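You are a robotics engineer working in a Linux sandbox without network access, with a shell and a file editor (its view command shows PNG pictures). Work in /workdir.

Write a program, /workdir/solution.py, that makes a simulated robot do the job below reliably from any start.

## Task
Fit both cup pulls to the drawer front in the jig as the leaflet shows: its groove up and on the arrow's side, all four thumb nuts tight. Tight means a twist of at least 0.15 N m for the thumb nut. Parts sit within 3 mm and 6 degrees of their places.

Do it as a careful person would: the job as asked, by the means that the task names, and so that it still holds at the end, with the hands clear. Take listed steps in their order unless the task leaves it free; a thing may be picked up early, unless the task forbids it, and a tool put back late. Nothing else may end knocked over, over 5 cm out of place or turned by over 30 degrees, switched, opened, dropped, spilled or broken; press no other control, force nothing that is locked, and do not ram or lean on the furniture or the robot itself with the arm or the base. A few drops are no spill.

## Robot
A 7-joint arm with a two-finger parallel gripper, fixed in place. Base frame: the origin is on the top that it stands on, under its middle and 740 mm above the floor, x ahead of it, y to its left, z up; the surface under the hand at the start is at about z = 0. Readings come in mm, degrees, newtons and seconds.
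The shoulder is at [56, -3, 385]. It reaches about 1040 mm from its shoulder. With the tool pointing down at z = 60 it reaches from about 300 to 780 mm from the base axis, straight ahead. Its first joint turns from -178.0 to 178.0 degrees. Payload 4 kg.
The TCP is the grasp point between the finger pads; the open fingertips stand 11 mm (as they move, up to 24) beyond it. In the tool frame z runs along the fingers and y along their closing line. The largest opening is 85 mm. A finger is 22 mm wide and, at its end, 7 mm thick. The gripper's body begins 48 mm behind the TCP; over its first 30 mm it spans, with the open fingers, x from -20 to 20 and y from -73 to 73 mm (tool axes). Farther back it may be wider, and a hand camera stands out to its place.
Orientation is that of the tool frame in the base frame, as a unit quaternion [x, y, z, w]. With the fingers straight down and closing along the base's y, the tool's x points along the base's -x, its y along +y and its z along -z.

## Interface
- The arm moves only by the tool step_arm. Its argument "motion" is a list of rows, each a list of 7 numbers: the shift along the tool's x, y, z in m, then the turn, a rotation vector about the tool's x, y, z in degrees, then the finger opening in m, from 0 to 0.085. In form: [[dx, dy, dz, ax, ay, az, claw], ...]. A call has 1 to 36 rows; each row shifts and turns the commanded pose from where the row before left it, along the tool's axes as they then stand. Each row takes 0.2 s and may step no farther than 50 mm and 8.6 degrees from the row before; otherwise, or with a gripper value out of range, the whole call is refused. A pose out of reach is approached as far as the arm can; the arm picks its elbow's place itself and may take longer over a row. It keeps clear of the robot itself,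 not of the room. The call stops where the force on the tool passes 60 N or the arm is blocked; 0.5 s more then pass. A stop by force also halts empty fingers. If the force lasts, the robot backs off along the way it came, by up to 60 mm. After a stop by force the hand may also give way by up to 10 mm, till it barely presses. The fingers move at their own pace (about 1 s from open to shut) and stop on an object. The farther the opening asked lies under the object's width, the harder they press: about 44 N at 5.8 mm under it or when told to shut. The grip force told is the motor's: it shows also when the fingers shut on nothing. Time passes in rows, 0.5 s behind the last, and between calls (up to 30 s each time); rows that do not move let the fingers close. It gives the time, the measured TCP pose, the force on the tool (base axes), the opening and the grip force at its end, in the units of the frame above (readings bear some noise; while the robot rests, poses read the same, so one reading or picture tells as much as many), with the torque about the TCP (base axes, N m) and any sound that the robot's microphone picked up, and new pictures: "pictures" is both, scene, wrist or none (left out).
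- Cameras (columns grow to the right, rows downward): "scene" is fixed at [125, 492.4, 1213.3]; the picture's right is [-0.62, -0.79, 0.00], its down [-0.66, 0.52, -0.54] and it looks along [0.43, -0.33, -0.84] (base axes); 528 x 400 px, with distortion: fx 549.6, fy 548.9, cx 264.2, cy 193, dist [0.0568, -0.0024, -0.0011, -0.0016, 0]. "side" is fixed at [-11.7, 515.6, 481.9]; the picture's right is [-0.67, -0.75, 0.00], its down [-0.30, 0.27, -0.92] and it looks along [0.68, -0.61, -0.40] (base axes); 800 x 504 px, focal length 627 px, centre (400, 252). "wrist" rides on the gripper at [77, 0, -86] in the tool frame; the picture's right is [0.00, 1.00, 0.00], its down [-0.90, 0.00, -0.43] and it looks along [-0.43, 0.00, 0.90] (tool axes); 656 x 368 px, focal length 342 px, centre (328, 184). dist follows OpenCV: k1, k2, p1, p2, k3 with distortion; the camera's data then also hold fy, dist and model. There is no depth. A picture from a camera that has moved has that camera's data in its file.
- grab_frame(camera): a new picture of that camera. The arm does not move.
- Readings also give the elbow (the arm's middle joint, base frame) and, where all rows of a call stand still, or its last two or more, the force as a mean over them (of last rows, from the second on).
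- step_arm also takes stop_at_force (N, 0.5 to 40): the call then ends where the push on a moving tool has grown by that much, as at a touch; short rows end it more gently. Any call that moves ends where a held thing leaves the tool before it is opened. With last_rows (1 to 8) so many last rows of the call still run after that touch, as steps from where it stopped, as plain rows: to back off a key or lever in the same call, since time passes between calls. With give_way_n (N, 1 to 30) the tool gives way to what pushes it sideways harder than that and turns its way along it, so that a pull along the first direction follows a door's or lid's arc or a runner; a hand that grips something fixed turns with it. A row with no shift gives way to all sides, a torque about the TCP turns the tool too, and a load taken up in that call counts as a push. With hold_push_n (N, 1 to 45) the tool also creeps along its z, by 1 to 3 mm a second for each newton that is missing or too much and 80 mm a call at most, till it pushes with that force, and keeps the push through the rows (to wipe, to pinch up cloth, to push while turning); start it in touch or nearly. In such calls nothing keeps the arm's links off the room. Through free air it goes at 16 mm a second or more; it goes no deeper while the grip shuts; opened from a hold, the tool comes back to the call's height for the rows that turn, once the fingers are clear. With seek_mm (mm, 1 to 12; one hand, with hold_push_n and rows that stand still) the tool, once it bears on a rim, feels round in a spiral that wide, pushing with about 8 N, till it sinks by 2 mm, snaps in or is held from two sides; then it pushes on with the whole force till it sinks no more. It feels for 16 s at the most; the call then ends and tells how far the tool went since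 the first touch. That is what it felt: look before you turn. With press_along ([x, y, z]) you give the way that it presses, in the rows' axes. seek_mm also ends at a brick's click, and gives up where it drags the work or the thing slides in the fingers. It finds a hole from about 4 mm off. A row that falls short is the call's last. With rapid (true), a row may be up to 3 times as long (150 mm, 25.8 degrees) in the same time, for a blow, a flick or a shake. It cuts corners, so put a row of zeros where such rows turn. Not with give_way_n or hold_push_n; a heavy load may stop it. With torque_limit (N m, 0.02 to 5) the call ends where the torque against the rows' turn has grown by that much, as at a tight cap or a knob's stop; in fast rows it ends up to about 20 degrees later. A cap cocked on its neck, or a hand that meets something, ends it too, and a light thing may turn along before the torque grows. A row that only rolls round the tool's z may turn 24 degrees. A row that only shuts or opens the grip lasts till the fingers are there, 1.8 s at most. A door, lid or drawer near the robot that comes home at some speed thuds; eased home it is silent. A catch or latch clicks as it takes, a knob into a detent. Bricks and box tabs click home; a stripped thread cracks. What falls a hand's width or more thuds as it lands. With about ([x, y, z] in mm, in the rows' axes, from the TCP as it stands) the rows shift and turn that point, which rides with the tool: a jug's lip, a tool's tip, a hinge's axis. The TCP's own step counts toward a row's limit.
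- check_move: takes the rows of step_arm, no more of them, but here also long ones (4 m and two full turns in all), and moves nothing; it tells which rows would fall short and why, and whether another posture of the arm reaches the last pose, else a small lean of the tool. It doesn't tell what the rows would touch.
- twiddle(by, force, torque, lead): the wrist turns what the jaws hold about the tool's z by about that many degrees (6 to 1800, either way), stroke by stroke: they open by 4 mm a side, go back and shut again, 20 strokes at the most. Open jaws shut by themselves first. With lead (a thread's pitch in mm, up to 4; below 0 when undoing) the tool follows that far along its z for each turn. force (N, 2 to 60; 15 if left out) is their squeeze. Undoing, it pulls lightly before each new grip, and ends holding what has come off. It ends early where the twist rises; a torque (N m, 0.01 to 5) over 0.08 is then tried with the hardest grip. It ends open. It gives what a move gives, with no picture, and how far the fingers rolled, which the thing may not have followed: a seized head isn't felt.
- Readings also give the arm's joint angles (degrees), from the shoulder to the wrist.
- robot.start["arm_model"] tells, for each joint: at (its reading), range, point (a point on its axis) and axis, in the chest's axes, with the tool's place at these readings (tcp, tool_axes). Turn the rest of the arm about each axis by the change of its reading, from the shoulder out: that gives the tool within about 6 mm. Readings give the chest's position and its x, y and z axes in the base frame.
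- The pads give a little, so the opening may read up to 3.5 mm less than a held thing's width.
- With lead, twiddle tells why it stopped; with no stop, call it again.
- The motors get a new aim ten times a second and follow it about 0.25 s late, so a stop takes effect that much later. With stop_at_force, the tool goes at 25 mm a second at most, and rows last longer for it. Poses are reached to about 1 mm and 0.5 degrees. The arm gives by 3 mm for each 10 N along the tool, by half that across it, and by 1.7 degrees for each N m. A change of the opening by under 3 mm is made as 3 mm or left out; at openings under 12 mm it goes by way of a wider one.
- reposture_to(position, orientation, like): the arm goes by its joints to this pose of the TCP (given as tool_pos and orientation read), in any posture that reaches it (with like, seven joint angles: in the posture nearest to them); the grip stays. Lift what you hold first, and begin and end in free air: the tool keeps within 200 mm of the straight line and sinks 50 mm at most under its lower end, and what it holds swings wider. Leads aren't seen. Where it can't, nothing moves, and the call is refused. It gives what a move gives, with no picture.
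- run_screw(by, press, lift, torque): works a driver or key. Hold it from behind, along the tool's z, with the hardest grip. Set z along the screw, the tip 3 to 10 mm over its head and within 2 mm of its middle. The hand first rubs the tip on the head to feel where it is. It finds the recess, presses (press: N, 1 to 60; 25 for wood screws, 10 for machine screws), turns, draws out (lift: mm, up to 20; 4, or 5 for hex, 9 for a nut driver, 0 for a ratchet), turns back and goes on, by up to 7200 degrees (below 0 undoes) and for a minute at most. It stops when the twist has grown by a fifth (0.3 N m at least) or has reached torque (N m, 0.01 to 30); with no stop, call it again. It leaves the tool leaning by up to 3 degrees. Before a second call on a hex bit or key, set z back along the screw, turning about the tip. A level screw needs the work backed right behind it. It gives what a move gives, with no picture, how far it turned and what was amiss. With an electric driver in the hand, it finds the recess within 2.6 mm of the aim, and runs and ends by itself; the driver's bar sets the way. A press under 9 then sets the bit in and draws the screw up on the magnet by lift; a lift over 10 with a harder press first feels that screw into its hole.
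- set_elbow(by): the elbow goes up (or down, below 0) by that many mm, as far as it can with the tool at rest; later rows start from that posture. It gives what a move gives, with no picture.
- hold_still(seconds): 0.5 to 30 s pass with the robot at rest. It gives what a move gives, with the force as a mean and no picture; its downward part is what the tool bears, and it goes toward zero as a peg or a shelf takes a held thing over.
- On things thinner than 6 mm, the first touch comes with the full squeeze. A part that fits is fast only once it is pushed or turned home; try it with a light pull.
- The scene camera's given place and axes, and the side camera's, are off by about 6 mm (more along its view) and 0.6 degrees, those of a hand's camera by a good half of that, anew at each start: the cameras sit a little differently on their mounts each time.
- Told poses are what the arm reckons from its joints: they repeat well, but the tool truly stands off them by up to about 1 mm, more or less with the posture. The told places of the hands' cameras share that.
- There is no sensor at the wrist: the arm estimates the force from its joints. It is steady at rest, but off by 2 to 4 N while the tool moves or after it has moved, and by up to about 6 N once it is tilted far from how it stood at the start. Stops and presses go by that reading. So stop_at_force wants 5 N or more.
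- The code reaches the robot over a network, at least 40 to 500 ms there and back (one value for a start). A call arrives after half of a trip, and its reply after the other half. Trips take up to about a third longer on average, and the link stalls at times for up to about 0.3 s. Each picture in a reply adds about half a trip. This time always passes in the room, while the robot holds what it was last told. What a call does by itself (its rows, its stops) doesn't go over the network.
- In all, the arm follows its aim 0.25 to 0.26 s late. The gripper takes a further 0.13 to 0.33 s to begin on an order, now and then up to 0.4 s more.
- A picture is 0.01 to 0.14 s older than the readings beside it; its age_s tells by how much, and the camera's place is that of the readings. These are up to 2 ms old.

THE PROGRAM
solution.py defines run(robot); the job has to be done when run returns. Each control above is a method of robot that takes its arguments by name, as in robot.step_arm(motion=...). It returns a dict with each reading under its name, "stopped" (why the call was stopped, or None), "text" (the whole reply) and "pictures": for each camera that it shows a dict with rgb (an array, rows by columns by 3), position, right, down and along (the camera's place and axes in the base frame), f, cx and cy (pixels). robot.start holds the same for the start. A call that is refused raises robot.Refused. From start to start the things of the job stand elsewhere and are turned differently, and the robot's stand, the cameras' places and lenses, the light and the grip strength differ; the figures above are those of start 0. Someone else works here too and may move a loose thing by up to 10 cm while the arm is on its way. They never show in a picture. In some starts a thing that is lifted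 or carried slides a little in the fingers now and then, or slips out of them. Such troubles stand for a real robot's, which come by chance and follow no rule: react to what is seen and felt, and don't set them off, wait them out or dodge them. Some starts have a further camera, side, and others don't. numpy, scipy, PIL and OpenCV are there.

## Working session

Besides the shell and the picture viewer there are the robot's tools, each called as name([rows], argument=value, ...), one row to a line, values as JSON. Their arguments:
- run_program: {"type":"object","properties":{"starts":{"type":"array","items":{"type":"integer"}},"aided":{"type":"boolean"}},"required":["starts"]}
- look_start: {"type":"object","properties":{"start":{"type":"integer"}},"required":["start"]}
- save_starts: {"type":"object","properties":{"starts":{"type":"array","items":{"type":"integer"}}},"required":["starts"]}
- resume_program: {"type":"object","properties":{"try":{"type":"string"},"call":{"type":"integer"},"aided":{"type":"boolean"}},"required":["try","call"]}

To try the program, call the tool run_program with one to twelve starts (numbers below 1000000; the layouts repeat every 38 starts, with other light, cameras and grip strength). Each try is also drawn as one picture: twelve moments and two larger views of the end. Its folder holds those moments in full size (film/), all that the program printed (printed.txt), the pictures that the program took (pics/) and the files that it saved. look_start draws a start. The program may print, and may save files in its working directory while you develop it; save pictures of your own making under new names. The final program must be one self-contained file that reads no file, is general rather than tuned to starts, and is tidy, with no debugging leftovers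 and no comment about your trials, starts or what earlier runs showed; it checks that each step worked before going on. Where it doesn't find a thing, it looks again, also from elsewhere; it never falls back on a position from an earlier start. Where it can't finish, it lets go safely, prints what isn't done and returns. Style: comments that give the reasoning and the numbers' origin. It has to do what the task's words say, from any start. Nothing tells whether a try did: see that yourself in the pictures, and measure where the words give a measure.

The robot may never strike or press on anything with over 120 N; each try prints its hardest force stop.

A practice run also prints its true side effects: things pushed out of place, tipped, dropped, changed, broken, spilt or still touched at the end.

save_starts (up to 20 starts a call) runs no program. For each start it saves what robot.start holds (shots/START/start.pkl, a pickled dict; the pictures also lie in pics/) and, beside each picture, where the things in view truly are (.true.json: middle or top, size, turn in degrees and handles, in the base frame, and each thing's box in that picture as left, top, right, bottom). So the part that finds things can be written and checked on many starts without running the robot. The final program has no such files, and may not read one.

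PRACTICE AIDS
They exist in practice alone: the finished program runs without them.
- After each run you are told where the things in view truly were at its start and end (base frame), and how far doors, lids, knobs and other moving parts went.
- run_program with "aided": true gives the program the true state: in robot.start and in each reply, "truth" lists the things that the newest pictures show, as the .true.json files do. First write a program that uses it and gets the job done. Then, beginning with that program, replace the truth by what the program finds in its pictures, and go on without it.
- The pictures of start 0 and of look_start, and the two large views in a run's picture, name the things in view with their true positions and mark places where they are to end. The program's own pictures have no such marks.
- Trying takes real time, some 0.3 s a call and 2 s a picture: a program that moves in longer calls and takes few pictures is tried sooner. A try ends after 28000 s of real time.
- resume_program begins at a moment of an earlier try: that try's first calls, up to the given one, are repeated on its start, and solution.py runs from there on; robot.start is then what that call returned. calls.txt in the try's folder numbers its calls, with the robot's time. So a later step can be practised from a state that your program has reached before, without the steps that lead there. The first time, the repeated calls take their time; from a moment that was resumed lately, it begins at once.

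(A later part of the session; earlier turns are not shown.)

```bash
cd /workdir/dev; cat p1_geom.py p2_vision.py p3_parts.py
```

```text
import contextlib
import functools
import itertools
import math
from collections import Counter, namedtuple

import cv2
import numpy as np
from scipy.spatial.transform import Rotation


# ------------------------------------------------------------------ poses (mm, degrees)

def frame(at=(0, 0, 0), turn=(0, 0, 0)):
    """A 4 x 4 pose from a position and a rotation vector."""
    pose = np.eye(4)
    pose[:3, :3] = Rotation.from_rotvec(np.asarray(turn, float), degrees=True).as_matrix()
    pose[:3, 3] = at
    return pose


def shift(x=0.0, y=0.0, z=0.0):
    return frame((x, y, z))


def turn(x=0.0, y=0.0, z=0.0):
    return frame(turn=(x, y, z))


def inverse(pose):
    out = np.eye(4)
    out[:3, :3] = pose[:3, :3].T
    out[:3, 3] = -pose[:3, :3].T @ pose[:3, 3]
    return out


def carry(pose, points):
    return np.asarray(points, float) @ pose[:3, :3].T + pose[:3, 3]


def rotvec(pose):
    return Rotation.from_matrix(pose[:3, :3]).as_rotvec(degrees=True)


def yaw_of(pose):
    return math.degrees(math.atan2(pose[1, 0], pose[0, 0]))


def tilt_of(pose):
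    """How far the pose's z stands off the vertical."""
    return math.degrees(math.acos(np.clip(pose[2, 2], -1, 1)))


def wrap(angle, period=360.0):
    return (angle + period / 2) % period - period / 2


def flat(x, y, z, yaw=0.0):
    return frame((x, y, z), (0, 0, yaw))


def raised(pose, by):
    return shift(z=by) @ pose


def between(first, second, share):
    """The pose that share of the way from one pose to another."""
    pose = first @ frame(turn=share * rotvec(inverse(first) @ second))
    pose[:3, 3] = first[:3, 3] + share * (second[:3, 3] - first[:3, 3])
    return pose


def apart(first, second):
    """Distance and angle between two poses."""
    step = inverse(first) @ second
    return np.linalg.norm(step[:3, 3]), np.linalg.norm(rotvec(step))


def beside_by(first, second):
    """The level distance between two poses."""
    return np.linalg.norm(first[:2, 3] - second[:2, 3])


def resting(pose, points, floor):
    """The pose at the height at which a body stands on a floor."""
    return raised(pose, floor - carry(pose, points)[:, 2].min())


def box(x, y, z):
    return np.array([(a, b, c) for a in x for b in y for c in z], float)


def filled(points, step):
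    """A lattice through the box round some points."""
    return box(*(np.linspace(low, high, 1 + math.ceil((high - low) / step))
                 for low, high in zip(points.min(0), points.max(0))))


def hand(x, y, z, yaw=0.0, lean=0.0):
    """A tool pose with the fingers down.  At yaw 0 they close along y and the camera is on
    the far side, which is the middle of the last joint's range.  A lean points them outward."""
    return flat(x, y, z, yaw) @ turn(y=-lean) @ turn(x=180)


def tip_length(opening):
    """How far the fingertips stand beyond the TCP: they swing on links of 57 mm, from 11 mm
    when open to 24 mm when nearly shut."""
    return math.sqrt(57.0 ** 2 - (opening / 2 - 5.5) ** 2) - 32.8


# ------------------------------------------------------------------ the hand camera

# The camera's nominal mount (robot data); its axes are the picture's right, down and along.
NOMINAL_MOUNT = shift(77, 0, -86) @ turn(y=-25.5) @ turn(z=90)

# Colour weights that are high on a thing and low beside it; ANY takes an edge of any colours.
LIGHT = (0.7, 0.3, 0.0)
DARK = (-0.7, -0.3, 0.0)
STEEL = BLUE = (-1.0, 0.0, 1.0)
COPPER = (1.0, -1.5, 0.0)
ANY = (0.0, 0.0, 0.0)


def tool_pose(reply):
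    """The tool's pose; a picture's axes are told more finely than the quaternion."""
    pose = np.eye(4)
    picture = (reply.get("pictures") or {}).get("wrist")
    if picture:
        axes = np.array([picture["right"], picture["down"], picture["along"]], float).T
        pose[:3, :3] = Rotation.from_matrix(axes @ NOMINAL_MOUNT[:3, :3].T).as_matrix()
    else:
        pose[:3, :3] = Rotation.from_quat(reply["orientation"]).as_matrix()
    pose[:3, 3] = reply["tool_pos"]
    return pose


def finger_boxes(opening):
    """Pad, finger and knuckle of either side as boxes in the tool frame."""
    tip, half = tip_length(opening), opening / 2
    for side in (-1, 1):
        yield box((-11, 11), (side * half, side * (half + 8)), (tip - 38, tip))
        yield box((-8, 8), (side * (half + 6), side * (half + 15)), (tip - 45, tip - 12))
        yield box((-19, 19), (side * (half - 1), side * (half + 45)), (tip - 62, tip - 43))


def hues(colours):
    """Redness and yellowness, which don't change with the brightness.  With the mat made grey
    they are 0.3 and 0.4 on wood, 0.7 and 0.7 on copper, 0.25 and 0.75 on brass, 0 on steel."""
    logs = np.log(colours + 5.0)
    return logs[..., 0] - logs[..., 1], logs[..., 1] - logs[..., 2]


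class View:
    """A picture of the hand camera with the pose that it was taken from."""

    def __init__(self, reply, mount=NOMINAL_MOUNT, balance=(1, 1, 1), margin=4):
        picture = reply["pictures"]["wrist"]
        self.rgb = picture["rgb"][..., :3].astype(np.float32) * np.float32(balance)
        self.full = 255 * balance[0]
        self.smooth = cv2.GaussianBlur(self.rgb, (0, 0), 0.7)
        self.linear = cv2.GaussianBlur((self.rgb / 255) ** 2.2, (0, 0), 0.7)
        self.focal = picture["f"]
        self.centre = np.array([picture["cx"], picture["cy"]]) - 0.5
        self.tool = tool_pose(reply)
        self.opening = reply["grip_width"]
        self.mount = mount
        self.camera = self.tool @ mount
        self.free = np.ones(self.rgb.shape[:2], np.uint8)
        for corners in finger_boxes(self.opening):
            self.hide(carry(self.tool, corners), margin)

    def glaring(self, colours):
        """Where the red has run over, so that the hue tells nothing."""
        return colours[..., 0] > 0.95 * self.full

    def eye(self, pose):
        """The camera's place in a thing's frame."""
        return (inverse(pose) @ self.camera)[:3, 3]

    def pixels(self, in_camera):
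        return in_camera[..., :2] / np.maximum(in_camera[..., 2:], 1.0) * self.focal + self.centre

    def project(self, points):
        return self.pixels(carry(inverse(self.camera), points))

    def shows(self, pose):
        """Whether a thing there would lie well within the picture."""
        return bool(self.usable(self.project(pose[:3, 3]), 50))

    def in_line(self, first, second):
        return np.linalg.norm(self.project(first[:3, 3]) - self.project(second[:3, 3])) < 8

    def tells_apart(self, first, second, points):
        """Whether a body looks different at two poses, by more than a fit's own error."""
        here, there = (self.project(carry(pose, points)) for pose in (first, second))
        seen = self.usable(here) | self.usable(there)
        return seen.any() and np.linalg.norm(here - there, axis=1)[seen].mean() > 2

    def on_plane(self, pixel, z):
        """Where the ray through a pixel meets the level plane at height z."""
        ray = self.camera[:3, :3] @ np.append((np.asarray(pixel) - self.centre) / self.focal, 1)
        return self.camera[:3, 3] + ray * (z - self.camera[2, 3]) / ray[2]

    def along_sight(self, pose, rise):
        """A pose that much higher which lies at the same place in the picture."""
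        sight = self.camera[:3, 3] - pose[:3, 3]
        return shift(*sight * rise / sight[2]) @ pose

    def outline(self, points):
        return cv2.convexHull(np.round(np.clip(self.project(points), -4e3, 4e3)).astype(np.int32))

    def hide(self, points, margin=3):
        """Takes what lies behind this convex body out of use."""
        hull = self.outline(points)
        cv2.fillConvexPoly(self.free, hull, 0)
        cv2.polylines(self.free, [hull], True, 0, 2 * margin)

    def usable(self, pixels, border=2):
        rows, columns = self.free.shape
        u, v = np.round(pixels[..., 0]).astype(int), np.round(pixels[..., 1]).astype(int)
        inside = (u >= border) & (u < columns - border) & (v >= border) & (v < rows - border)
        return inside & (self.free[np.clip(v, 0, rows - 1), np.clip(u, 0, columns - 1)] > 0)

    def sample(self, pixels, image=None):
        grid = np.ascontiguousarray(pixels, np.float32).reshape(-1, pixels.shape[-2], 2)
        values = cv2.remap(self.smooth if image is None else image, grid, None,
                           cv2.INTER_LINEAR, borderMode=cv2.BORDER_REPLICATE)
        return values.reshape(pixels.shape[:-1] + values.shape[2:])

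    def plan(self, middle, half, z, scale):
        """The level plane at height z as seen from above (columns along x, rows along y):
        colours, where they are valid, and the place of the first pixel."""
        half = np.broadcast_to(half, 2)
        xs, ys = (m + np.arange(-h, h, 1 / scale) for m, h in zip(middle, half))
        points = np.stack([*np.meshgrid(xs, ys), np.full((len(ys), len(xs)), z)], -1)
        pixels = self.project(points)
        return self.sample(pixels), self.usable(pixels), np.array([xs[0], ys[0]])


# ------------------------------------------------------------------ fitting edge models
# An edge model is an array with a row for each sample: point, direction and colour weights.
# Seen from the camera, the thing lies to the left of the direction.

# How many pixels far an edge is sought, round by round, after a good or a rough guess.
NEAR = (6, 4, 2.5, 1.5)
FAR = (12, 9, 6, 4, 2.5, 1.5)


def line(a, b, tone, step=2.0, trim=1.0):
    a, b = np.asarray(a, float), np.asarray(b, float)
    length = np.linalg.norm(b - a)
    along = np.linspace(trim, length - trim, max(2, round(length / step)))[:, None]
    direction = (b - a) / length
    return np.hstack([a + along * direction, np.tile([*direction, *tone], (len(along), 1))])


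def polygon(corners, z, tone, step=2.0, skip=()):
    """The sides of a level face whose corners run counterclockwise."""
    count = len(corners)
    return np.vstack([line((*corners[i], z), (*corners[(i + 1) % count], z), tone, step)
                      for i in range(count) if i not in skip])


def circle(x, y, z, radius, tone, count=24, start=0.0, span=360.0):
    angle = np.radians(start + (np.arange(count) + 0.5) * span / count)
    cos, sin, one = np.cos(angle), np.sin(angle), np.ones(count)
    return np.column_stack([x + radius * cos, y + radius * sin, z * one, -sin, cos, 0 * one,
                            np.outer(one, tone)])


def silhouette(body, eye, tone, step=2.0):
    """The outline of a convex body (a cloud of points) as seen from the eye."""
    corners = body[cv2.convexHull(as_seen(body, body, eye), returnPoints=False)[:, 0]]
    sides = np.roll(corners, -1, 0) - corners
    lengths = np.linalg.norm(sides, axis=1)
    ends = np.cumsum(lengths)
    count = round(ends[-1] / step)
    along = (np.arange(count) + 0.5) * ends[-1] / count
    side = np.searchsorted(ends, along)
    direction = sides[side] / lengths[side, None]
    points = corners[side] + direction * (along - ends[side] + lengths[side])[:, None]
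    return np.hstack([points, direction, np.tile(tone, (count, 1))])


def as_seen(points, body, eye):
    """Points in the plane through the body that faces the eye."""
    back = eye - body.mean(0)
    distance = np.linalg.norm(back)
    axes = Rotation.align_vectors([back], [(0, 0, 1)])[0].as_matrix()
    local = (points - eye) @ axes
    return np.float32(local[:, :2] * distance / np.maximum(-local[:, 2:], 1.0))


def beside(edges, body, eye, margin=1.0):
    """The edges that the eye doesn't see in line with a convex body."""
    hull = cv2.convexHull(as_seen(body, body, eye))[:, 0]
    sides = np.roll(hull, -1, 0) - hull
    outward = sides[:, ::-1] * (1, -1) / np.linalg.norm(sides, axis=1, keepdims=True)
    outside = as_seen(edges[:, :3], body, eye) @ outward.T - (hull * outward).sum(1)
    return edges[outside.max(1) > margin]


def turned_body(x, y, *rings):
    """A body that is round about an upright axis, from its radius at some heights."""
    return np.vstack([circle(x, y, z, radius, ANY, 36)[:, :3] for radius, z in rings])


def moved(pose, edges):
    return np.hstack([carry(pose, edges[:, :3]), edges[:, 3:6] @ pose[:3, :3].T, edges[:, 6:]])


def find_edges(view, to_camera, edges, reach):
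    """Looks across each model edge, up to reach pixels far, for the picture's edge.  Gives
    the samples in sight, the pixels found, their normals and the contrast there."""
    seen = moved(to_camera, edges)
    at = view.pixels(seen[:, :3])
    along = view.pixels(seen[:, :3] + 0.1 * seen[:, 3:6]) - at
    along /= np.linalg.norm(along, axis=1, keepdims=True) + 1e-9
    inward = np.column_stack([along[:, 1], -along[:, 0]])
    keep = (seen[:, 2] > 20) & view.usable(at + 2 * inward) & view.usable(at - 2 * inward)
    edges, at, along, inward = edges[keep], at[keep], along[keep], inward[keep]
    if not len(edges):
        return edges, at, inward, np.zeros(0)
    steps = np.arange(-reach - 2.5, reach + 2.51, 0.5)
    across = at[:, None] + steps[None, :, None] * inward[:, None]
    profile = sum(view.sample(across + k * along[:, None]) for k in (-1, 0, 1)) / 3
    rise = profile[:, 4:] - profile[:, :-4]
    tone = edges[:, 6:]
    slope = np.where(tone.any(1)[:, None], np.einsum("nsc,nc->ns", rise, tone),
                     np.linalg.norm(rise, axis=2) / 1.7)
    # Contrast is what exceeds the grain, against the brightness nearby; so it holds in shadow.
    slope = (slope - 2.5) / (profile.mean((1, 2))[:, None] + 15)
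    steps = steps[2:-2]
    peak = (slope[:, 3:-3] >= slope[:, 2:-4]) & (slope[:, 3:-3] >= slope[:, 4:-2])
    contrast = np.where(peak, np.clip(slope[:, 3:-3], 0, None), 0)
    best = np.argmax(contrast * np.exp(-0.5 * (steps[3:-3] / reach) ** 2), 1)
    rows = np.arange(len(edges))
    # The lens blurs light, not picture values: the edge's middle is found in linear light.
    light = sum(view.sample(across + k * along[:, None], view.linear) for k in (-1, 0, 1))
    window = (light[:, 4:] - light[:, :-4])[rows[:, None], best[:, None] + np.arange(7)]
    window = np.einsum("nsc,nc->ns", window, window[:, 3])
    top = np.argmax(window[:, 1:-1], 1) + 1
    before, middle, after = (window[rows, top + k] for k in (-1, 0, 1))
    fine = np.clip((after - before) / np.maximum(2 * middle - before - after, 1e-12), -1, 1)
    offset = steps[best + top] + 0.25 * fine
    return edges, at + offset[:, None] * inward, inward, contrast[rows, best]


def fit(groups, spread, reaches, faint=0.05):
    """Robust least squares of edge models on pictures.  A group is a view, a model (an array,
    or a function of the camera's place in the model's frame) and a function that gives the
    model's pose in the camera's frame from the unknowns.  These start at zero and are
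    expected within spread.  Gives the unknowns and, for each group, how many samples are in
    sight and how many of them lie within a pixel of an edge."""
    spread = np.asarray(spread, float)
    unknown = np.zeros(len(spread))
    for reach in reaches:
        found = []
        for view, model, place in groups:
            pose = place(unknown)
            edges = model(inverse(pose)[:3, 3]) if callable(model) else model
            found.append(find_edges(view, pose, edges, reach))

        def misses(values):
            return [((view.pixels(carry(place(values), edges[:, :3])) - at) * normal).sum(1)
                    for (view, _, place), (edges, at, normal, _) in zip(groups, found)]

        trust = np.clip(np.concatenate([f[3] for f in found]) / faint - 0.5, 0, 2) / 2
        miss = np.concatenate(misses(unknown))
        slopes = np.column_stack([(np.concatenate(misses(unknown + 1e-3 * step)) - miss) / 1e-3
                                  for step in np.diag(spread)])
        change = np.zeros(len(spread))
        for width in (reach, reach / 2, reach / 3, reach / 3, reach / 3):
            weight = trust / (1 + ((miss + slopes @ change) / width) ** 2) ** 2
            weighted = slopes.T * weight
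            change = -np.linalg.solve(weighted @ slopes + np.eye(len(spread)),
                                      weighted @ miss + unknown / spread)
        unknown = unknown + change * spread
    support = [(len(miss), int(np.sum((np.abs(miss) < 1.0) & (f[3] > faint))))
               for miss, f in zip(misses(unknown), found)]
    return unknown, support


def fit_pose(views, model, guess, spread, reaches=NEAR, axes=None):
    """Fits a thing's pose; spread is the room along and about its own axes, or the given ones.
    Gives the pose, the share of the samples in sight that agree, and how many do."""
    axes = guess if axes is None else axes
    last = inverse(axes) @ guess

    def placer(first):
        return lambda values: first @ frame(values[:3], values[3:]) @ last

    values, support = fit([(view, model, placer(inverse(view.camera) @ axes)) for view in views],
                          np.maximum(spread, 1e-4), reaches)
    in_sight, agree = np.sum(support, 0)
    return placer(axes)(values), agree / max(in_sight, 1), agree


def merit(found):
    _, share, count = found
    return share * count



# ------------------------------------------------------------------ the kit's shapes
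# Sizes were measured in calibrated pictures.  The jig's frame lies on the table under its
# middle, with x along it and y towards the arrow.

MAT_Z = 9.0
JIG_BASE_Z = 25.0
RAIL_Z = 17.0                  # the rails under the washers
REST_Z = 38.0                  # the tops of a pull's rest
POCKET_Z = 54.0                # ... and of the jig's blocks
PLATE_Z = 54.5                 # a pull's plate stands a little proud of them
POCKETS = (75.0, -75.0)
STUD_X, STUD_Y, STUD_LENGTH, STUD_RADIUS = 32.0, -6.0, 32.0, 2.5
STUDS = (107.0, 43.0, -43.0, -107.0)
FRONT_WIDTH, FRONT_THICK, HOLE_Y = 58.0, 16.0, -6.0
FRONT_Z = PLATE_Z + FRONT_THICK
STUD_Z = PLATE_Z + STUD_LENGTH
WASHER_WIDTH, WASHER_THICK = 18.0, 3.0
NUT_THICK = 13.0
PITCH = 0.8                    # M5


# The jig has two cradles, each a pair of blocks with a pocket; a pull's rest is a third and a
# fourth.  A cradle's frame lies between the tops of its blocks.
BLOCK_TOP = polygon([(-62, 28), (-62, -28), (-44, -28), (-44, -21.5), (-44, 21.5), (-44, 28)],
                    0, LIGHT, skip=(3,))
CRADLE_EDGES = np.vstack([BLOCK_TOP, moved(turn(z=180), BLOCK_TOP)])
CRADLE = [box((side * 44, side * 62), (-28, 28), (0,)) for side in (-1, 1)]
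JIG_EDGES = np.vstack([moved(shift(x, 0, POCKET_Z), CRADLE_EDGES) for x in POCKETS])
JIG_BASE = box((-160, 160), (-40, 40), (JIG_BASE_Z,))
MAT = box((-360, 360), (-140, 180), (MAT_Z,))

# A pull's frame lies in the middle of its plate's stud side; its cup opens towards +y.
PLATE = np.array([(side * x, y, z) for side in (-1, 1) for z in (-3, 0)
                  for x, y in ((52.5, 21), (52.5, -16.5), (48, -21))], float)
CUP = np.array([(43 * math.cos(a) * math.cos(b), 20 - 39 * math.sin(b),
                 -3 - 22 * math.sin(a) * math.cos(b))
                for a in np.linspace(0, math.pi, 19) for b in np.linspace(0, 1.5, 6)])


def stud_body(x, y, foot, tip):
    return turned_body(x, y, (STUD_RADIUS, foot), (STUD_RADIUS, tip - 1), (1.7, tip))


PULL_STUDS = [stud_body(x, STUD_Y, 0, STUD_LENGTH) for x in (-STUD_X, STUD_X)]
PULL = np.vstack([PLATE, CUP, *PULL_STUDS])


def pull_edges(eye):
    copper = np.vstack([beside(silhouette(PLATE, eye, COPPER), CUP, eye, -0.5),
                        beside(silhouette(CUP, eye, COPPER), PLATE, eye)])
    studs = np.vstack([silhouette(stud, eye, STEEL, 1.5) for stud in PULL_STUDS])
    if eye[2] < 0:
        studs = beside(beside(studs, PLATE, eye), CUP, eye)
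    for stud in PULL_STUDS:
        copper = beside(copper, stud, eye)
    return np.vstack([copper, studs])


# The front's frame lies in the middle of its grooved face; the groove is on the +y side.
FRONT = box((-150, 150), (-FRONT_WIDTH / 2, FRONT_WIDTH / 2), (-FRONT_THICK, 0))


def front_edges(eye):
    """The marks and the rim of the face that is turned to the eye.  The grooved face is bare
    wood like the sides, so there only those edges count that hide the side behind them."""
    half = FRONT_WIDTH / 2
    corners = [(-150, -half), (150, -half), (150, half), (-150, half)]
    if eye[2] < 0:
        edges = [polygon(corners, 0, BLUE, 4), *(circle(x, -HOLE_Y, 0, 3.1, DARK) for x in STUDS)]
        return moved(shift(z=-FRONT_THICK) @ turn(x=180), np.vstack(edges))
    shown = [i for i, out in enumerate((-eye[1] - half, eye[0] - 150, eye[1] - half, -eye[0] - 150))
             if out > -2]
    edges = [polygon([(-150, 18), (150, 18), (150, 23), (-150, 23)], 0, DARK, 4, skip=(1, 3)),
             *(circle(x, HOLE_Y, 0, 3.1, DARK, 20) for x in STUDS)]
    if len(shown) < 4:
        edges.append(polygon(corners, 0, LIGHT, 3, skip=shown))
    return np.vstack(edges)


# A washer's or nut's frame lies in the middle of its top.
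WASHER = turned_body(0, 0, (WASHER_WIDTH / 2, -WASHER_THICK), (WASHER_WIDTH / 2, 0))
# Its side mirrors what it lies on, so only the rims of its top are clear.
WASHER_EDGES = np.vstack([circle(0, 0, 0, WASHER_WIDTH / 2, ANY, 38), circle(0, 0, 0, 3, ANY, 12)])
STUD_OVER_WASHER = stud_body(0, 0, 0, STUD_Z - FRONT_Z - WASHER_THICK)
NUT_HEAD = turned_body(0, 0, (10.2, -9), (10.85, -8.3), (10.85, -0.7), (10.2, 0))
NUT_COLLAR = turned_body(0, 0, (7.0, -NUT_THICK), (7.0, -9))


def nut_edges(eye):
    """The outline of head and collar, the bore in the face that is turned to the eye, and the
    near rim of the collar, which tells its two faces apart."""
    edges = [beside(silhouette(body, eye, ANY, 1.5), other, eye, 0.3)
             for body, other in itertools.permutations((NUT_HEAD, NUT_COLLAR))]
    bore = circle(0, 0, 0, 2.7, DARK, 20)
    if eye[2] > 0.3 * np.linalg.norm(eye):
        edges.append(bore)
    elif eye[2] < -0.3 * np.linalg.norm(eye):
        rim = circle(0, 0, 0, 7.0, LIGHT, 10, math.degrees(math.atan2(-eye[1], eye[0])) - 60, 120)
        edges.append(moved(shift(z=-NUT_THICK) @ turn(x=180), np.vstack([bore, rim])))
    return np.vstack(edges)


def stud_edges(eye):
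    """A stud's sides, in a frame at its tip.  Its ends are lost in gleam and dark."""
    edges = silhouette(stud_body(0, 0, -12, 0), eye, STEEL, 0.8)
    return edges[np.abs(edges[:, 5]) > 0.9]
```

```bash
cd /workdir/dev; cat p4_find.py p5_arm.py
```

```text
# ------------------------------------------------------------------ finding things in a picture

def best_matches(layers, origin, scale, pattern, yaws):
    """Turns and slides a pattern (a function of x and y that gives a value for each layer)
    over a plan; gives score, x, y and yaw for each yaw, the best first."""
    reach = np.arange(-170, 170.1, 1 / scale)
    x, y = np.meshgrid(reach, reach)
    pad = len(reach) // 2
    layers = [np.pad(np.float32(layer), pad) for layer in layers]
    found = []
    for yaw in yaws:
        cos, sin = math.cos(math.radians(yaw)), math.sin(math.radians(yaw))
        stencils = pattern(cos * x + sin * y, cos * y - sin * x)
        score = sum(cv2.matchTemplate(layer, np.float32(stencil), cv2.TM_CCORR)
                    for layer, stencil in zip(layers, stencils))
        _, top, _, at = cv2.minMaxLoc(score)
        found.append((top, *(origin + np.array(at) / scale), yaw))
    return sorted(found, reverse=True)


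def contrast_of(inside, outside):
    """A stencil that gives the mean inside less the mean outside."""
    return inside / inside.sum() - outside / outside.sum()


def plan_in_sight(view, z, scale):
    """The plan of all that a picture shows of a level, to 450 mm from the camera."""
    rows, columns = view.free.shape
    corners = np.array([view.on_plane((u, v), z)[:2] for u in (0, columns) for v in (0, rows)])
    corners = np.clip(corners, view.camera[:2, 3] - 450, view.camera[:2, 3] + 450)
    low, high = corners.min(0), corners.max(0)
    return view.plan((low + high) / 2, (high - low) / 2, z, scale)


def find_jig(view):
    """The jig, up to a half turn: four wooden blocks in a row on a grey base."""
    def pattern(x, y):
        blocks = (np.abs(np.abs(np.abs(x) - 75) - 53) < 9) & (np.abs(y) < 28)
        return [contrast_of(blocks, (np.abs(x) < 160) & (np.abs(y) < 42) & ~blocks)]

    colours, valid, origin = plan_in_sight(view, POCKET_Z, 0.4)
    warmth = np.where(valid, np.clip(sum(hues(colours)), 0, 0.9), 0.3)
    fits = [fit_pose([view], JIG_EDGES, flat(x, y, 0, yaw), (5, 5, 8, 0, 0, 3), FAR[1:])
            for _, x, y, yaw in best_matches([warmth], origin, 0.4, pattern, range(-90, 90, 3))[:3]]
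    pose, share, count = max(fits, key=lambda found: found[2])
    return pose if share > 0.6 and count > 0.5 * len(JIG_EDGES) else None


def find_rests(view, z):
    """The cradles whose tops are at this height."""
    def pattern(x, y):
        blocks = (np.abs(np.abs(x) - 53) < 9) & (np.abs(y) < 28)
        return [contrast_of(blocks, (np.abs(np.abs(x) - 60) < 16) & (np.abs(y) < 42) & ~blocks)]

    colours, valid, origin = plan_in_sight(view, z, 0.5)
    # The table is wood too, so only patches under 34 mm wide count.
    wood = cv2.morphologyEx(np.uint8(is_wood(colours) & valid), cv2.MORPH_TOPHAT,
                            np.ones((17, 17), np.uint8))
    rests = []
    for _ in range(5):
        _, x, y, yaw = best_matches([wood], origin, 0.5, pattern, range(-90, 90, 6))[0]
        pose, share, count = fit_pose([view], CRADLE_EDGES, flat(x, y, z, yaw), (4, 4, 0, 0, 0, 3),
                                      FAR)
        if share > 0.5 and count > 0.4 * len(CRADLE_EDGES):
            rests.append(pose)
        for block in CRADLE:
            corners = (carry(pose, block)[:, :2] - origin) * 0.5
            cv2.fillConvexPoly(wood, cv2.convexHull(np.int32(corners)), 0)
    return rests


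def arrow_side(views, jig):
    """1 or -1: on which side of the jig's middle the yellow arrow lies; 0 if it isn't seen."""
    def yellow(side):
        spot = carry(jig, box((-3, 0, 3), side * np.array((20, 23, 26)), (JIG_BASE_Z,)))
        return max(is_brass(colours_at(view, spot)).sum() for view in views) / len(spot)

    return int(yellow(1) > 0.6) - int(yellow(-1) > 0.6)


def colours_at(view, points):
    pixels = view.project(points)
    return view.sample(pixels[None])[0][view.usable(pixels)]


def is_wood(colours):
    red, yellow = hues(colours)
    return (red > 0.15) & (red < 0.45) & (yellow > 0.2)


def is_brass(colours):
    red, yellow = hues(colours)
    return (yellow - red > 0.27) & (yellow > 0.35)


def is_copper(colours):
    """Its sheen washes it out to wood's redness, but leaves it less yellow."""
    red, yellow = hues(colours)
    return (red > 0.47) | (red > np.maximum(yellow + 0.04, 0.22))


def is_blue(colours):
    return sum(hues(colours)) < -0.35


def is_steel(colours):
    red, yellow = hues(colours)
    return (np.abs(red) < 0.17) & (yellow < 0.15)


def find_front(view, levels):
    """The front, groove up: a wooden strip with a dark line and four dark holes."""
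    def pattern(x, y):
        face = (np.abs(x) < 150) & (np.abs(y) < 29)
        groove = face & (np.abs(y - 20.5) < 3)
        holes = np.hypot(np.abs(np.abs(x) - 75) - STUD_X, y - HOLE_Y) < 4
        around = (np.abs(x) < 165) & (np.abs(y) < 40) & ~face
        return [contrast_of(groove, face) + 0.6 * contrast_of(holes, face),
                0.3 * contrast_of(face, around)]

    fits = []
    for z in levels:
        colours, valid, origin = plan_in_sight(view, z, 0.5)
        light = np.log(colours[..., 0] + 10)
        closed = cv2.morphologyEx(light, cv2.MORPH_CLOSE, np.ones((7, 7), np.uint8))
        wood = cv2.medianBlur(np.uint8(sum(hues(colours)) > 0.35), 7) * valid
        layers = [np.minimum(closed - light, 0.7) * wood, wood]
        for _, x, y, yaw in best_matches(layers, origin, 0.5, pattern, range(-180, 180, 2))[:2]:
            fits.append(fit_pose([view], front_edges, flat(x, y, z, yaw), (5, 3, 6, 1, 1, 2)))
    pose, share, count = max(fits, key=lambda found: found[2])
    return [pose] if share > 0.6 and count > 150 else []


def colour_map(view, colour):
    """1 on a colour, -1 off it, and 0 where glare, shadow or a finger leaves it open."""
    votes = np.where(colour(view.smooth), 1.0, -1.0)
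    votes[(votes < 0) & view.glaring(view.smooth)] = 0.3
    votes[(votes < 0) & (view.smooth[..., 0] < 25)] = 0
    return np.float32(votes * view.free)


def cover(view, votes, bodies, pose, slide=0):
    """How many pixels of its colour, less those of other colours, a part at this pose would
    cover, and by how many pixels it was slid for that."""
    hulls = [view.outline(carry(pose, body)) for body in bodies]
    left, top, width, height = cv2.boundingRect(np.vstack(hulls))
    stencil = np.zeros((height, width), np.float32)
    for hull in hulls:
        cv2.fillConvexPoly(stencil, hull - (left, top), 1.0)
    window = cv2.warpAffine(votes, np.float32([[1, 0, slide - left], [0, 1, slide - top]]),
                            (width + 2 * slide, height + 2 * slide))
    _, score, _, at = cv2.minMaxLoc(cv2.matchTemplate(window, stencil, cv2.TM_CCORR))
    return score, np.array(at) - slide


def find_by_colour(view, kind, stances, spread):
    """The parts of a kind that has a colour of its own.  Its outline in each stance is slid over
    each patch of that colour, and the best are fitted to the edges, which tell them apart."""
    votes, parts = colour_map(view, kind.colour), []
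    left = votes > 0.5
    length = np.ptp(kind.points[:, 0]) * view.focal / (view.camera[2, 3] - stances[0][2, 3])

    def slid(pose, pixel):
        pose = shift(*view.on_plane(pixel, pose[2, 3]) - pose[:3, 3]) @ pose
        score, by = cover(view, votes, kind.bodies[:2], pose, round(0.4 * length) + 4)
        return score, shift(*view.on_plane(pixel + by, pose[2, 3]) - pose[:3, 3]) @ pose, pixel + by

    for _ in range(7):
        _, deepest, _, seed = cv2.minMaxLoc(cv2.distanceTransform(np.uint8(left), cv2.DIST_L2, 5))
        if deepest < 2 + 0.045 * length:
            break
        best = sorted((slid(pose, seed) for pose in stances), key=lambda guess: -guess[0])[:14]
        # An outline changes as it is slid, so the best are slid once more.
        pose = kind.fit([view], [slid(pose, pixel)[1] for _, pose, pixel in best], spread)
        taken = np.zeros(left.shape, np.uint8)
        cv2.circle(taken, seed, round(0.25 * length) + 3, 1, -1)
        if pose is not None:
            parts.append(pose)
            cv2.fillConvexPoly(taken, view.outline(carry(pose, np.vstack(kind.bodies[:2]))), 1)
            votes[taken > 0] = -1
        left &= taken == 0
    return parts


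def peaks(score, origin, scale, least, spacing):
    score = score.copy()
    while True:
        _, top, _, at = cv2.minMaxLoc(score)
        if top < least:
            return
        yield origin + np.array(at) / scale
        cv2.circle(score, at, round(spacing * scale), 0.0, -1)


def washer_spots(view, z):
    """Where edges of any colours run round a washer's rim and hole at this height."""
    scale = 1.5
    colours, valid, origin = plan_in_sight(view, z, scale)
    logs = cv2.GaussianBlur(np.log(colours + 10), (0, 0), 1.0)
    along_x, along_y = (cv2.Sobel(logs, -1, dx, 1 - dx) * valid[..., None] for dx in (1, 0))
    score = np.zeros(valid.shape, np.float32)
    for angle in np.arange(8) * math.pi / 8:
        cos, sin = math.cos(angle), math.sin(angle)
        across = np.linalg.norm(cos * along_x + sin * along_y, axis=2)
        along = np.linalg.norm(cos * along_y - sin * along_x, axis=2)
        edge = np.float32(np.clip((across - along) / (across + 0.1), 0, 1))
        for radius, weight in ((9, 0.7), (-9, 0.7), (3, 0.3), (-3, 0.3)):
            move = np.float32([[1, 0, radius * scale * cos], [0, 1, radius * scale * sin]])
            score += weight / 16 * cv2.warpAffine(edge, move, edge.shape[::-1])
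    return peaks(score, origin, scale, 0.25, 12)


# ------------------------------------------------------------------ the arm

OPEN = 85.0
# The links' lengths, from the robot's arm model.
SHOULDER = np.array((60.0, 0.0, 385.0))
UPPER_ARM, FOREARM, HAND_LENGTH = 421.0, 314.0, 310.0
# Over the middle of the arm's reach, and higher than the leaflet.
ABOVE = hand(600, 0, 380, lean=25)


class Setback(Exception):
    """A step went wrong in a way that another try may mend."""


def bearing_of(pose):
    return math.degrees(math.atan2(pose[1, 3], pose[0, 3] - SHOULDER[0]))


def swung(pose, angle):
    """The pose with the first joint turned on by an angle."""
    return shift(*SHOULDER) @ turn(z=angle) @ shift(*-SHOULDER) @ pose


def in_front(pose):
    """Whether a spot lies ahead of the robot, and a hand's width clear of its column."""
    return abs(bearing_of(pose)) < 80 and beside_by(pose, shift(*SHOULDER)) > 150


def roll_of(pose):
    """How far the hand is rolled from the middle of the last joint's range."""
    x_axis, y_axis = (inverse(hand(0, 0, 0, bearing_of(pose))) @ pose)[:2, :2].T
    return math.degrees(math.atan2(x_axis[1] - y_axis[0], x_axis[0] + y_axis[1]))


def lean_of(pose):
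    return 180 - tilt_of(pose)


def reachable(pose):
    """Whether the arm gets there with its elbow up.  The elbow's range lets the wrist be 243 to
    735 mm from the shoulder, and the wrist bends by 117 degrees; a margin is kept to each."""
    wrist = carry(pose, (0, 0, -HAND_LENGTH)) - SHOULDER
    span = np.linalg.norm(wrist)
    if not (260 < span < 724 and in_front(pose)):
        return False
    along = wrist / span
    up = np.array((0, 0, 1)) - along * along[2]
    foot = (span ** 2 + UPPER_ARM ** 2 - FOREARM ** 2) / (2 * span)
    elbow = along * foot + up / np.linalg.norm(up) * math.sqrt(UPPER_ARM ** 2 - foot ** 2)
    bend = math.degrees(math.acos(np.clip((wrist - elbow) @ pose[:3, 2] / FOREARM, -1, 1)))
    return bend < 100 and abs(roll_of(pose)) < 150


def way_between(first, second):
    """Poses along a way that bends round the robot's column, about a row apart.  Halfway the
    hand has the mean roll, so it never turns through the last joint's end."""
    swing = bearing_of(second) - bearing_of(first)
    half = (roll_of(second) - roll_of(first)) / 2
    last = swung(second, -swing)
    middle = between(first @ turn(z=half), last @ turn(z=-half), 0.5)
    distance, angle = apart(first, swung(middle, swing / 2))
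    shares = np.linspace(0, 1, 2 + int(max(distance / 22, angle / 7)))
    way = [*(between(first, middle, share) for share in shares[:-1]),
           *(between(middle, last, share) for share in shares)]
    return [swung(pose, angle) for pose, angle in zip(way, np.linspace(0, swing, len(way)))]


@functools.cache
def hand_points(opening):
    """Points that fill the fingers, the gripper's body, the camera and the wrist."""
    bulk = [box((-22, 22), (-73, 73), (-78, -48)), box((45, 100), (-48, 48), (-110, -72))]
    wrist = turned_body(0, 0, *((48, z) for z in range(-80, -330, -20)))
    return np.vstack([*(filled(corners, 4) for corners in finger_boxes(opening)),
                      *(filled(corners, 8) for corners in bulk), wrist])


class Arm:
    """Takes the hand to poses in the base frame.  Rows are steps from the commanded pose,
    which isn't told, so it is tracked here as aim."""

    def __init__(self, robot):
        self.robot = robot
        self.claw = OPEN
        self.note(robot.start)
        self.aim = self.pose

    def note(self, reply):
        self.reply = reply
        self.pose = tool_pose(reply)
        self.width = reply["grip_width"]
        return reply

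    def use(self, control, **arguments):
        """Calls a control that leaves the commanded pose where it ends."""
        try:
            self.note(getattr(self.robot, control)(**arguments))
        except self.robot.Refused as refusal:
            raise Setback(f"{control} was refused ({refusal})") from None
        self.aim = self.pose
        if control == "twiddle":
            self.claw = min(self.width, OPEN)
        return self.reply

    def rows(self, goals, step, swing):
        rows, at = [], self.aim
        for goal in goals:
            distance, angle = apart(at, goal)
            count = max(1, math.ceil(distance / step), math.ceil(angle / swing))
            for pose in [between(at, goal, (k + 1) / count) for k in range(count)]:
                change = inverse(at) @ pose
                row = [*change[:3, 3] / 1000, *rotvec(change), self.claw / 1000]
                rows.append(([float(value) for value in row], pose))
                at = pose
        return rows

    def move(self, *goals, claw=None, step=40.0, still=0, pictures="none", **options):
        """Goes through the goals, step mm a row; tells whether nothing stopped it."""
        self.claw = self.claw if claw is None else float(np.clip(claw, 0, OPEN))
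        goals = goals or (self.aim,)
        rows = self.rows([*goals, *[goals[-1]] * still], step, min(8.0, step))
        while rows:
            batch, rows = rows[:36], rows[36:]
            self.note(self.robot.step_arm(motion=[row for row, _ in batch],
                                          pictures="none" if rows else pictures, **options))
            self.aim = batch[-1][1]
            # A pose out of reach is approached without a stop.
            if self.reply["stopped"] or max(apart(self.aim, self.pose)) > 6:
                self.aim = self.pose
                return False
        return True

    def rise(self):
        """Goes straight up, out of the way of all on the table, as far as it can."""
        self.move(raised(self.pose, max(ABOVE[2, 3] - self.pose[2, 3], 0)))

    def straighten(self):
        """Goes up and, by its joints, to a posture with the elbow up and each joint in mid
        range."""
        self.rise()
        self.use("reposture_to", position=ABOVE[:3, 3].tolist(), like=[0, 20, 0, 100, 0, 35, 0],
                 orientation=Rotation.from_matrix(ABOVE[:3, :3]).as_quat().tolist())

    def rest(self, trust):
        """Draws the tracked aim towards the pose read in free air.  A stop leaves it up to 2 mm
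        off, whereas each reading has a chance part of 0.2 mm, so it goes only part of the way."""
        self.aim = between(self.aim, self.pose, trust)

    def settle(self, goal):
        """Stands finely at a pose.  The motors ignore changes of about a millimetre, so each
        correction goes by way of a point 4 mm higher."""
        for trust in (0.7, 0.5, 0.4, 0.3):
            if not self.move(raised(goal, 4), goal, still=1):
                return False
            self.rest(trust)
            if beside_by(self.pose, goal) < 0.35 and apart(self.pose, goal)[1] < 0.25:
                break
        return True

    def grip(self, opening):
        self.move(claw=opening, still=1)
        return self.width
```

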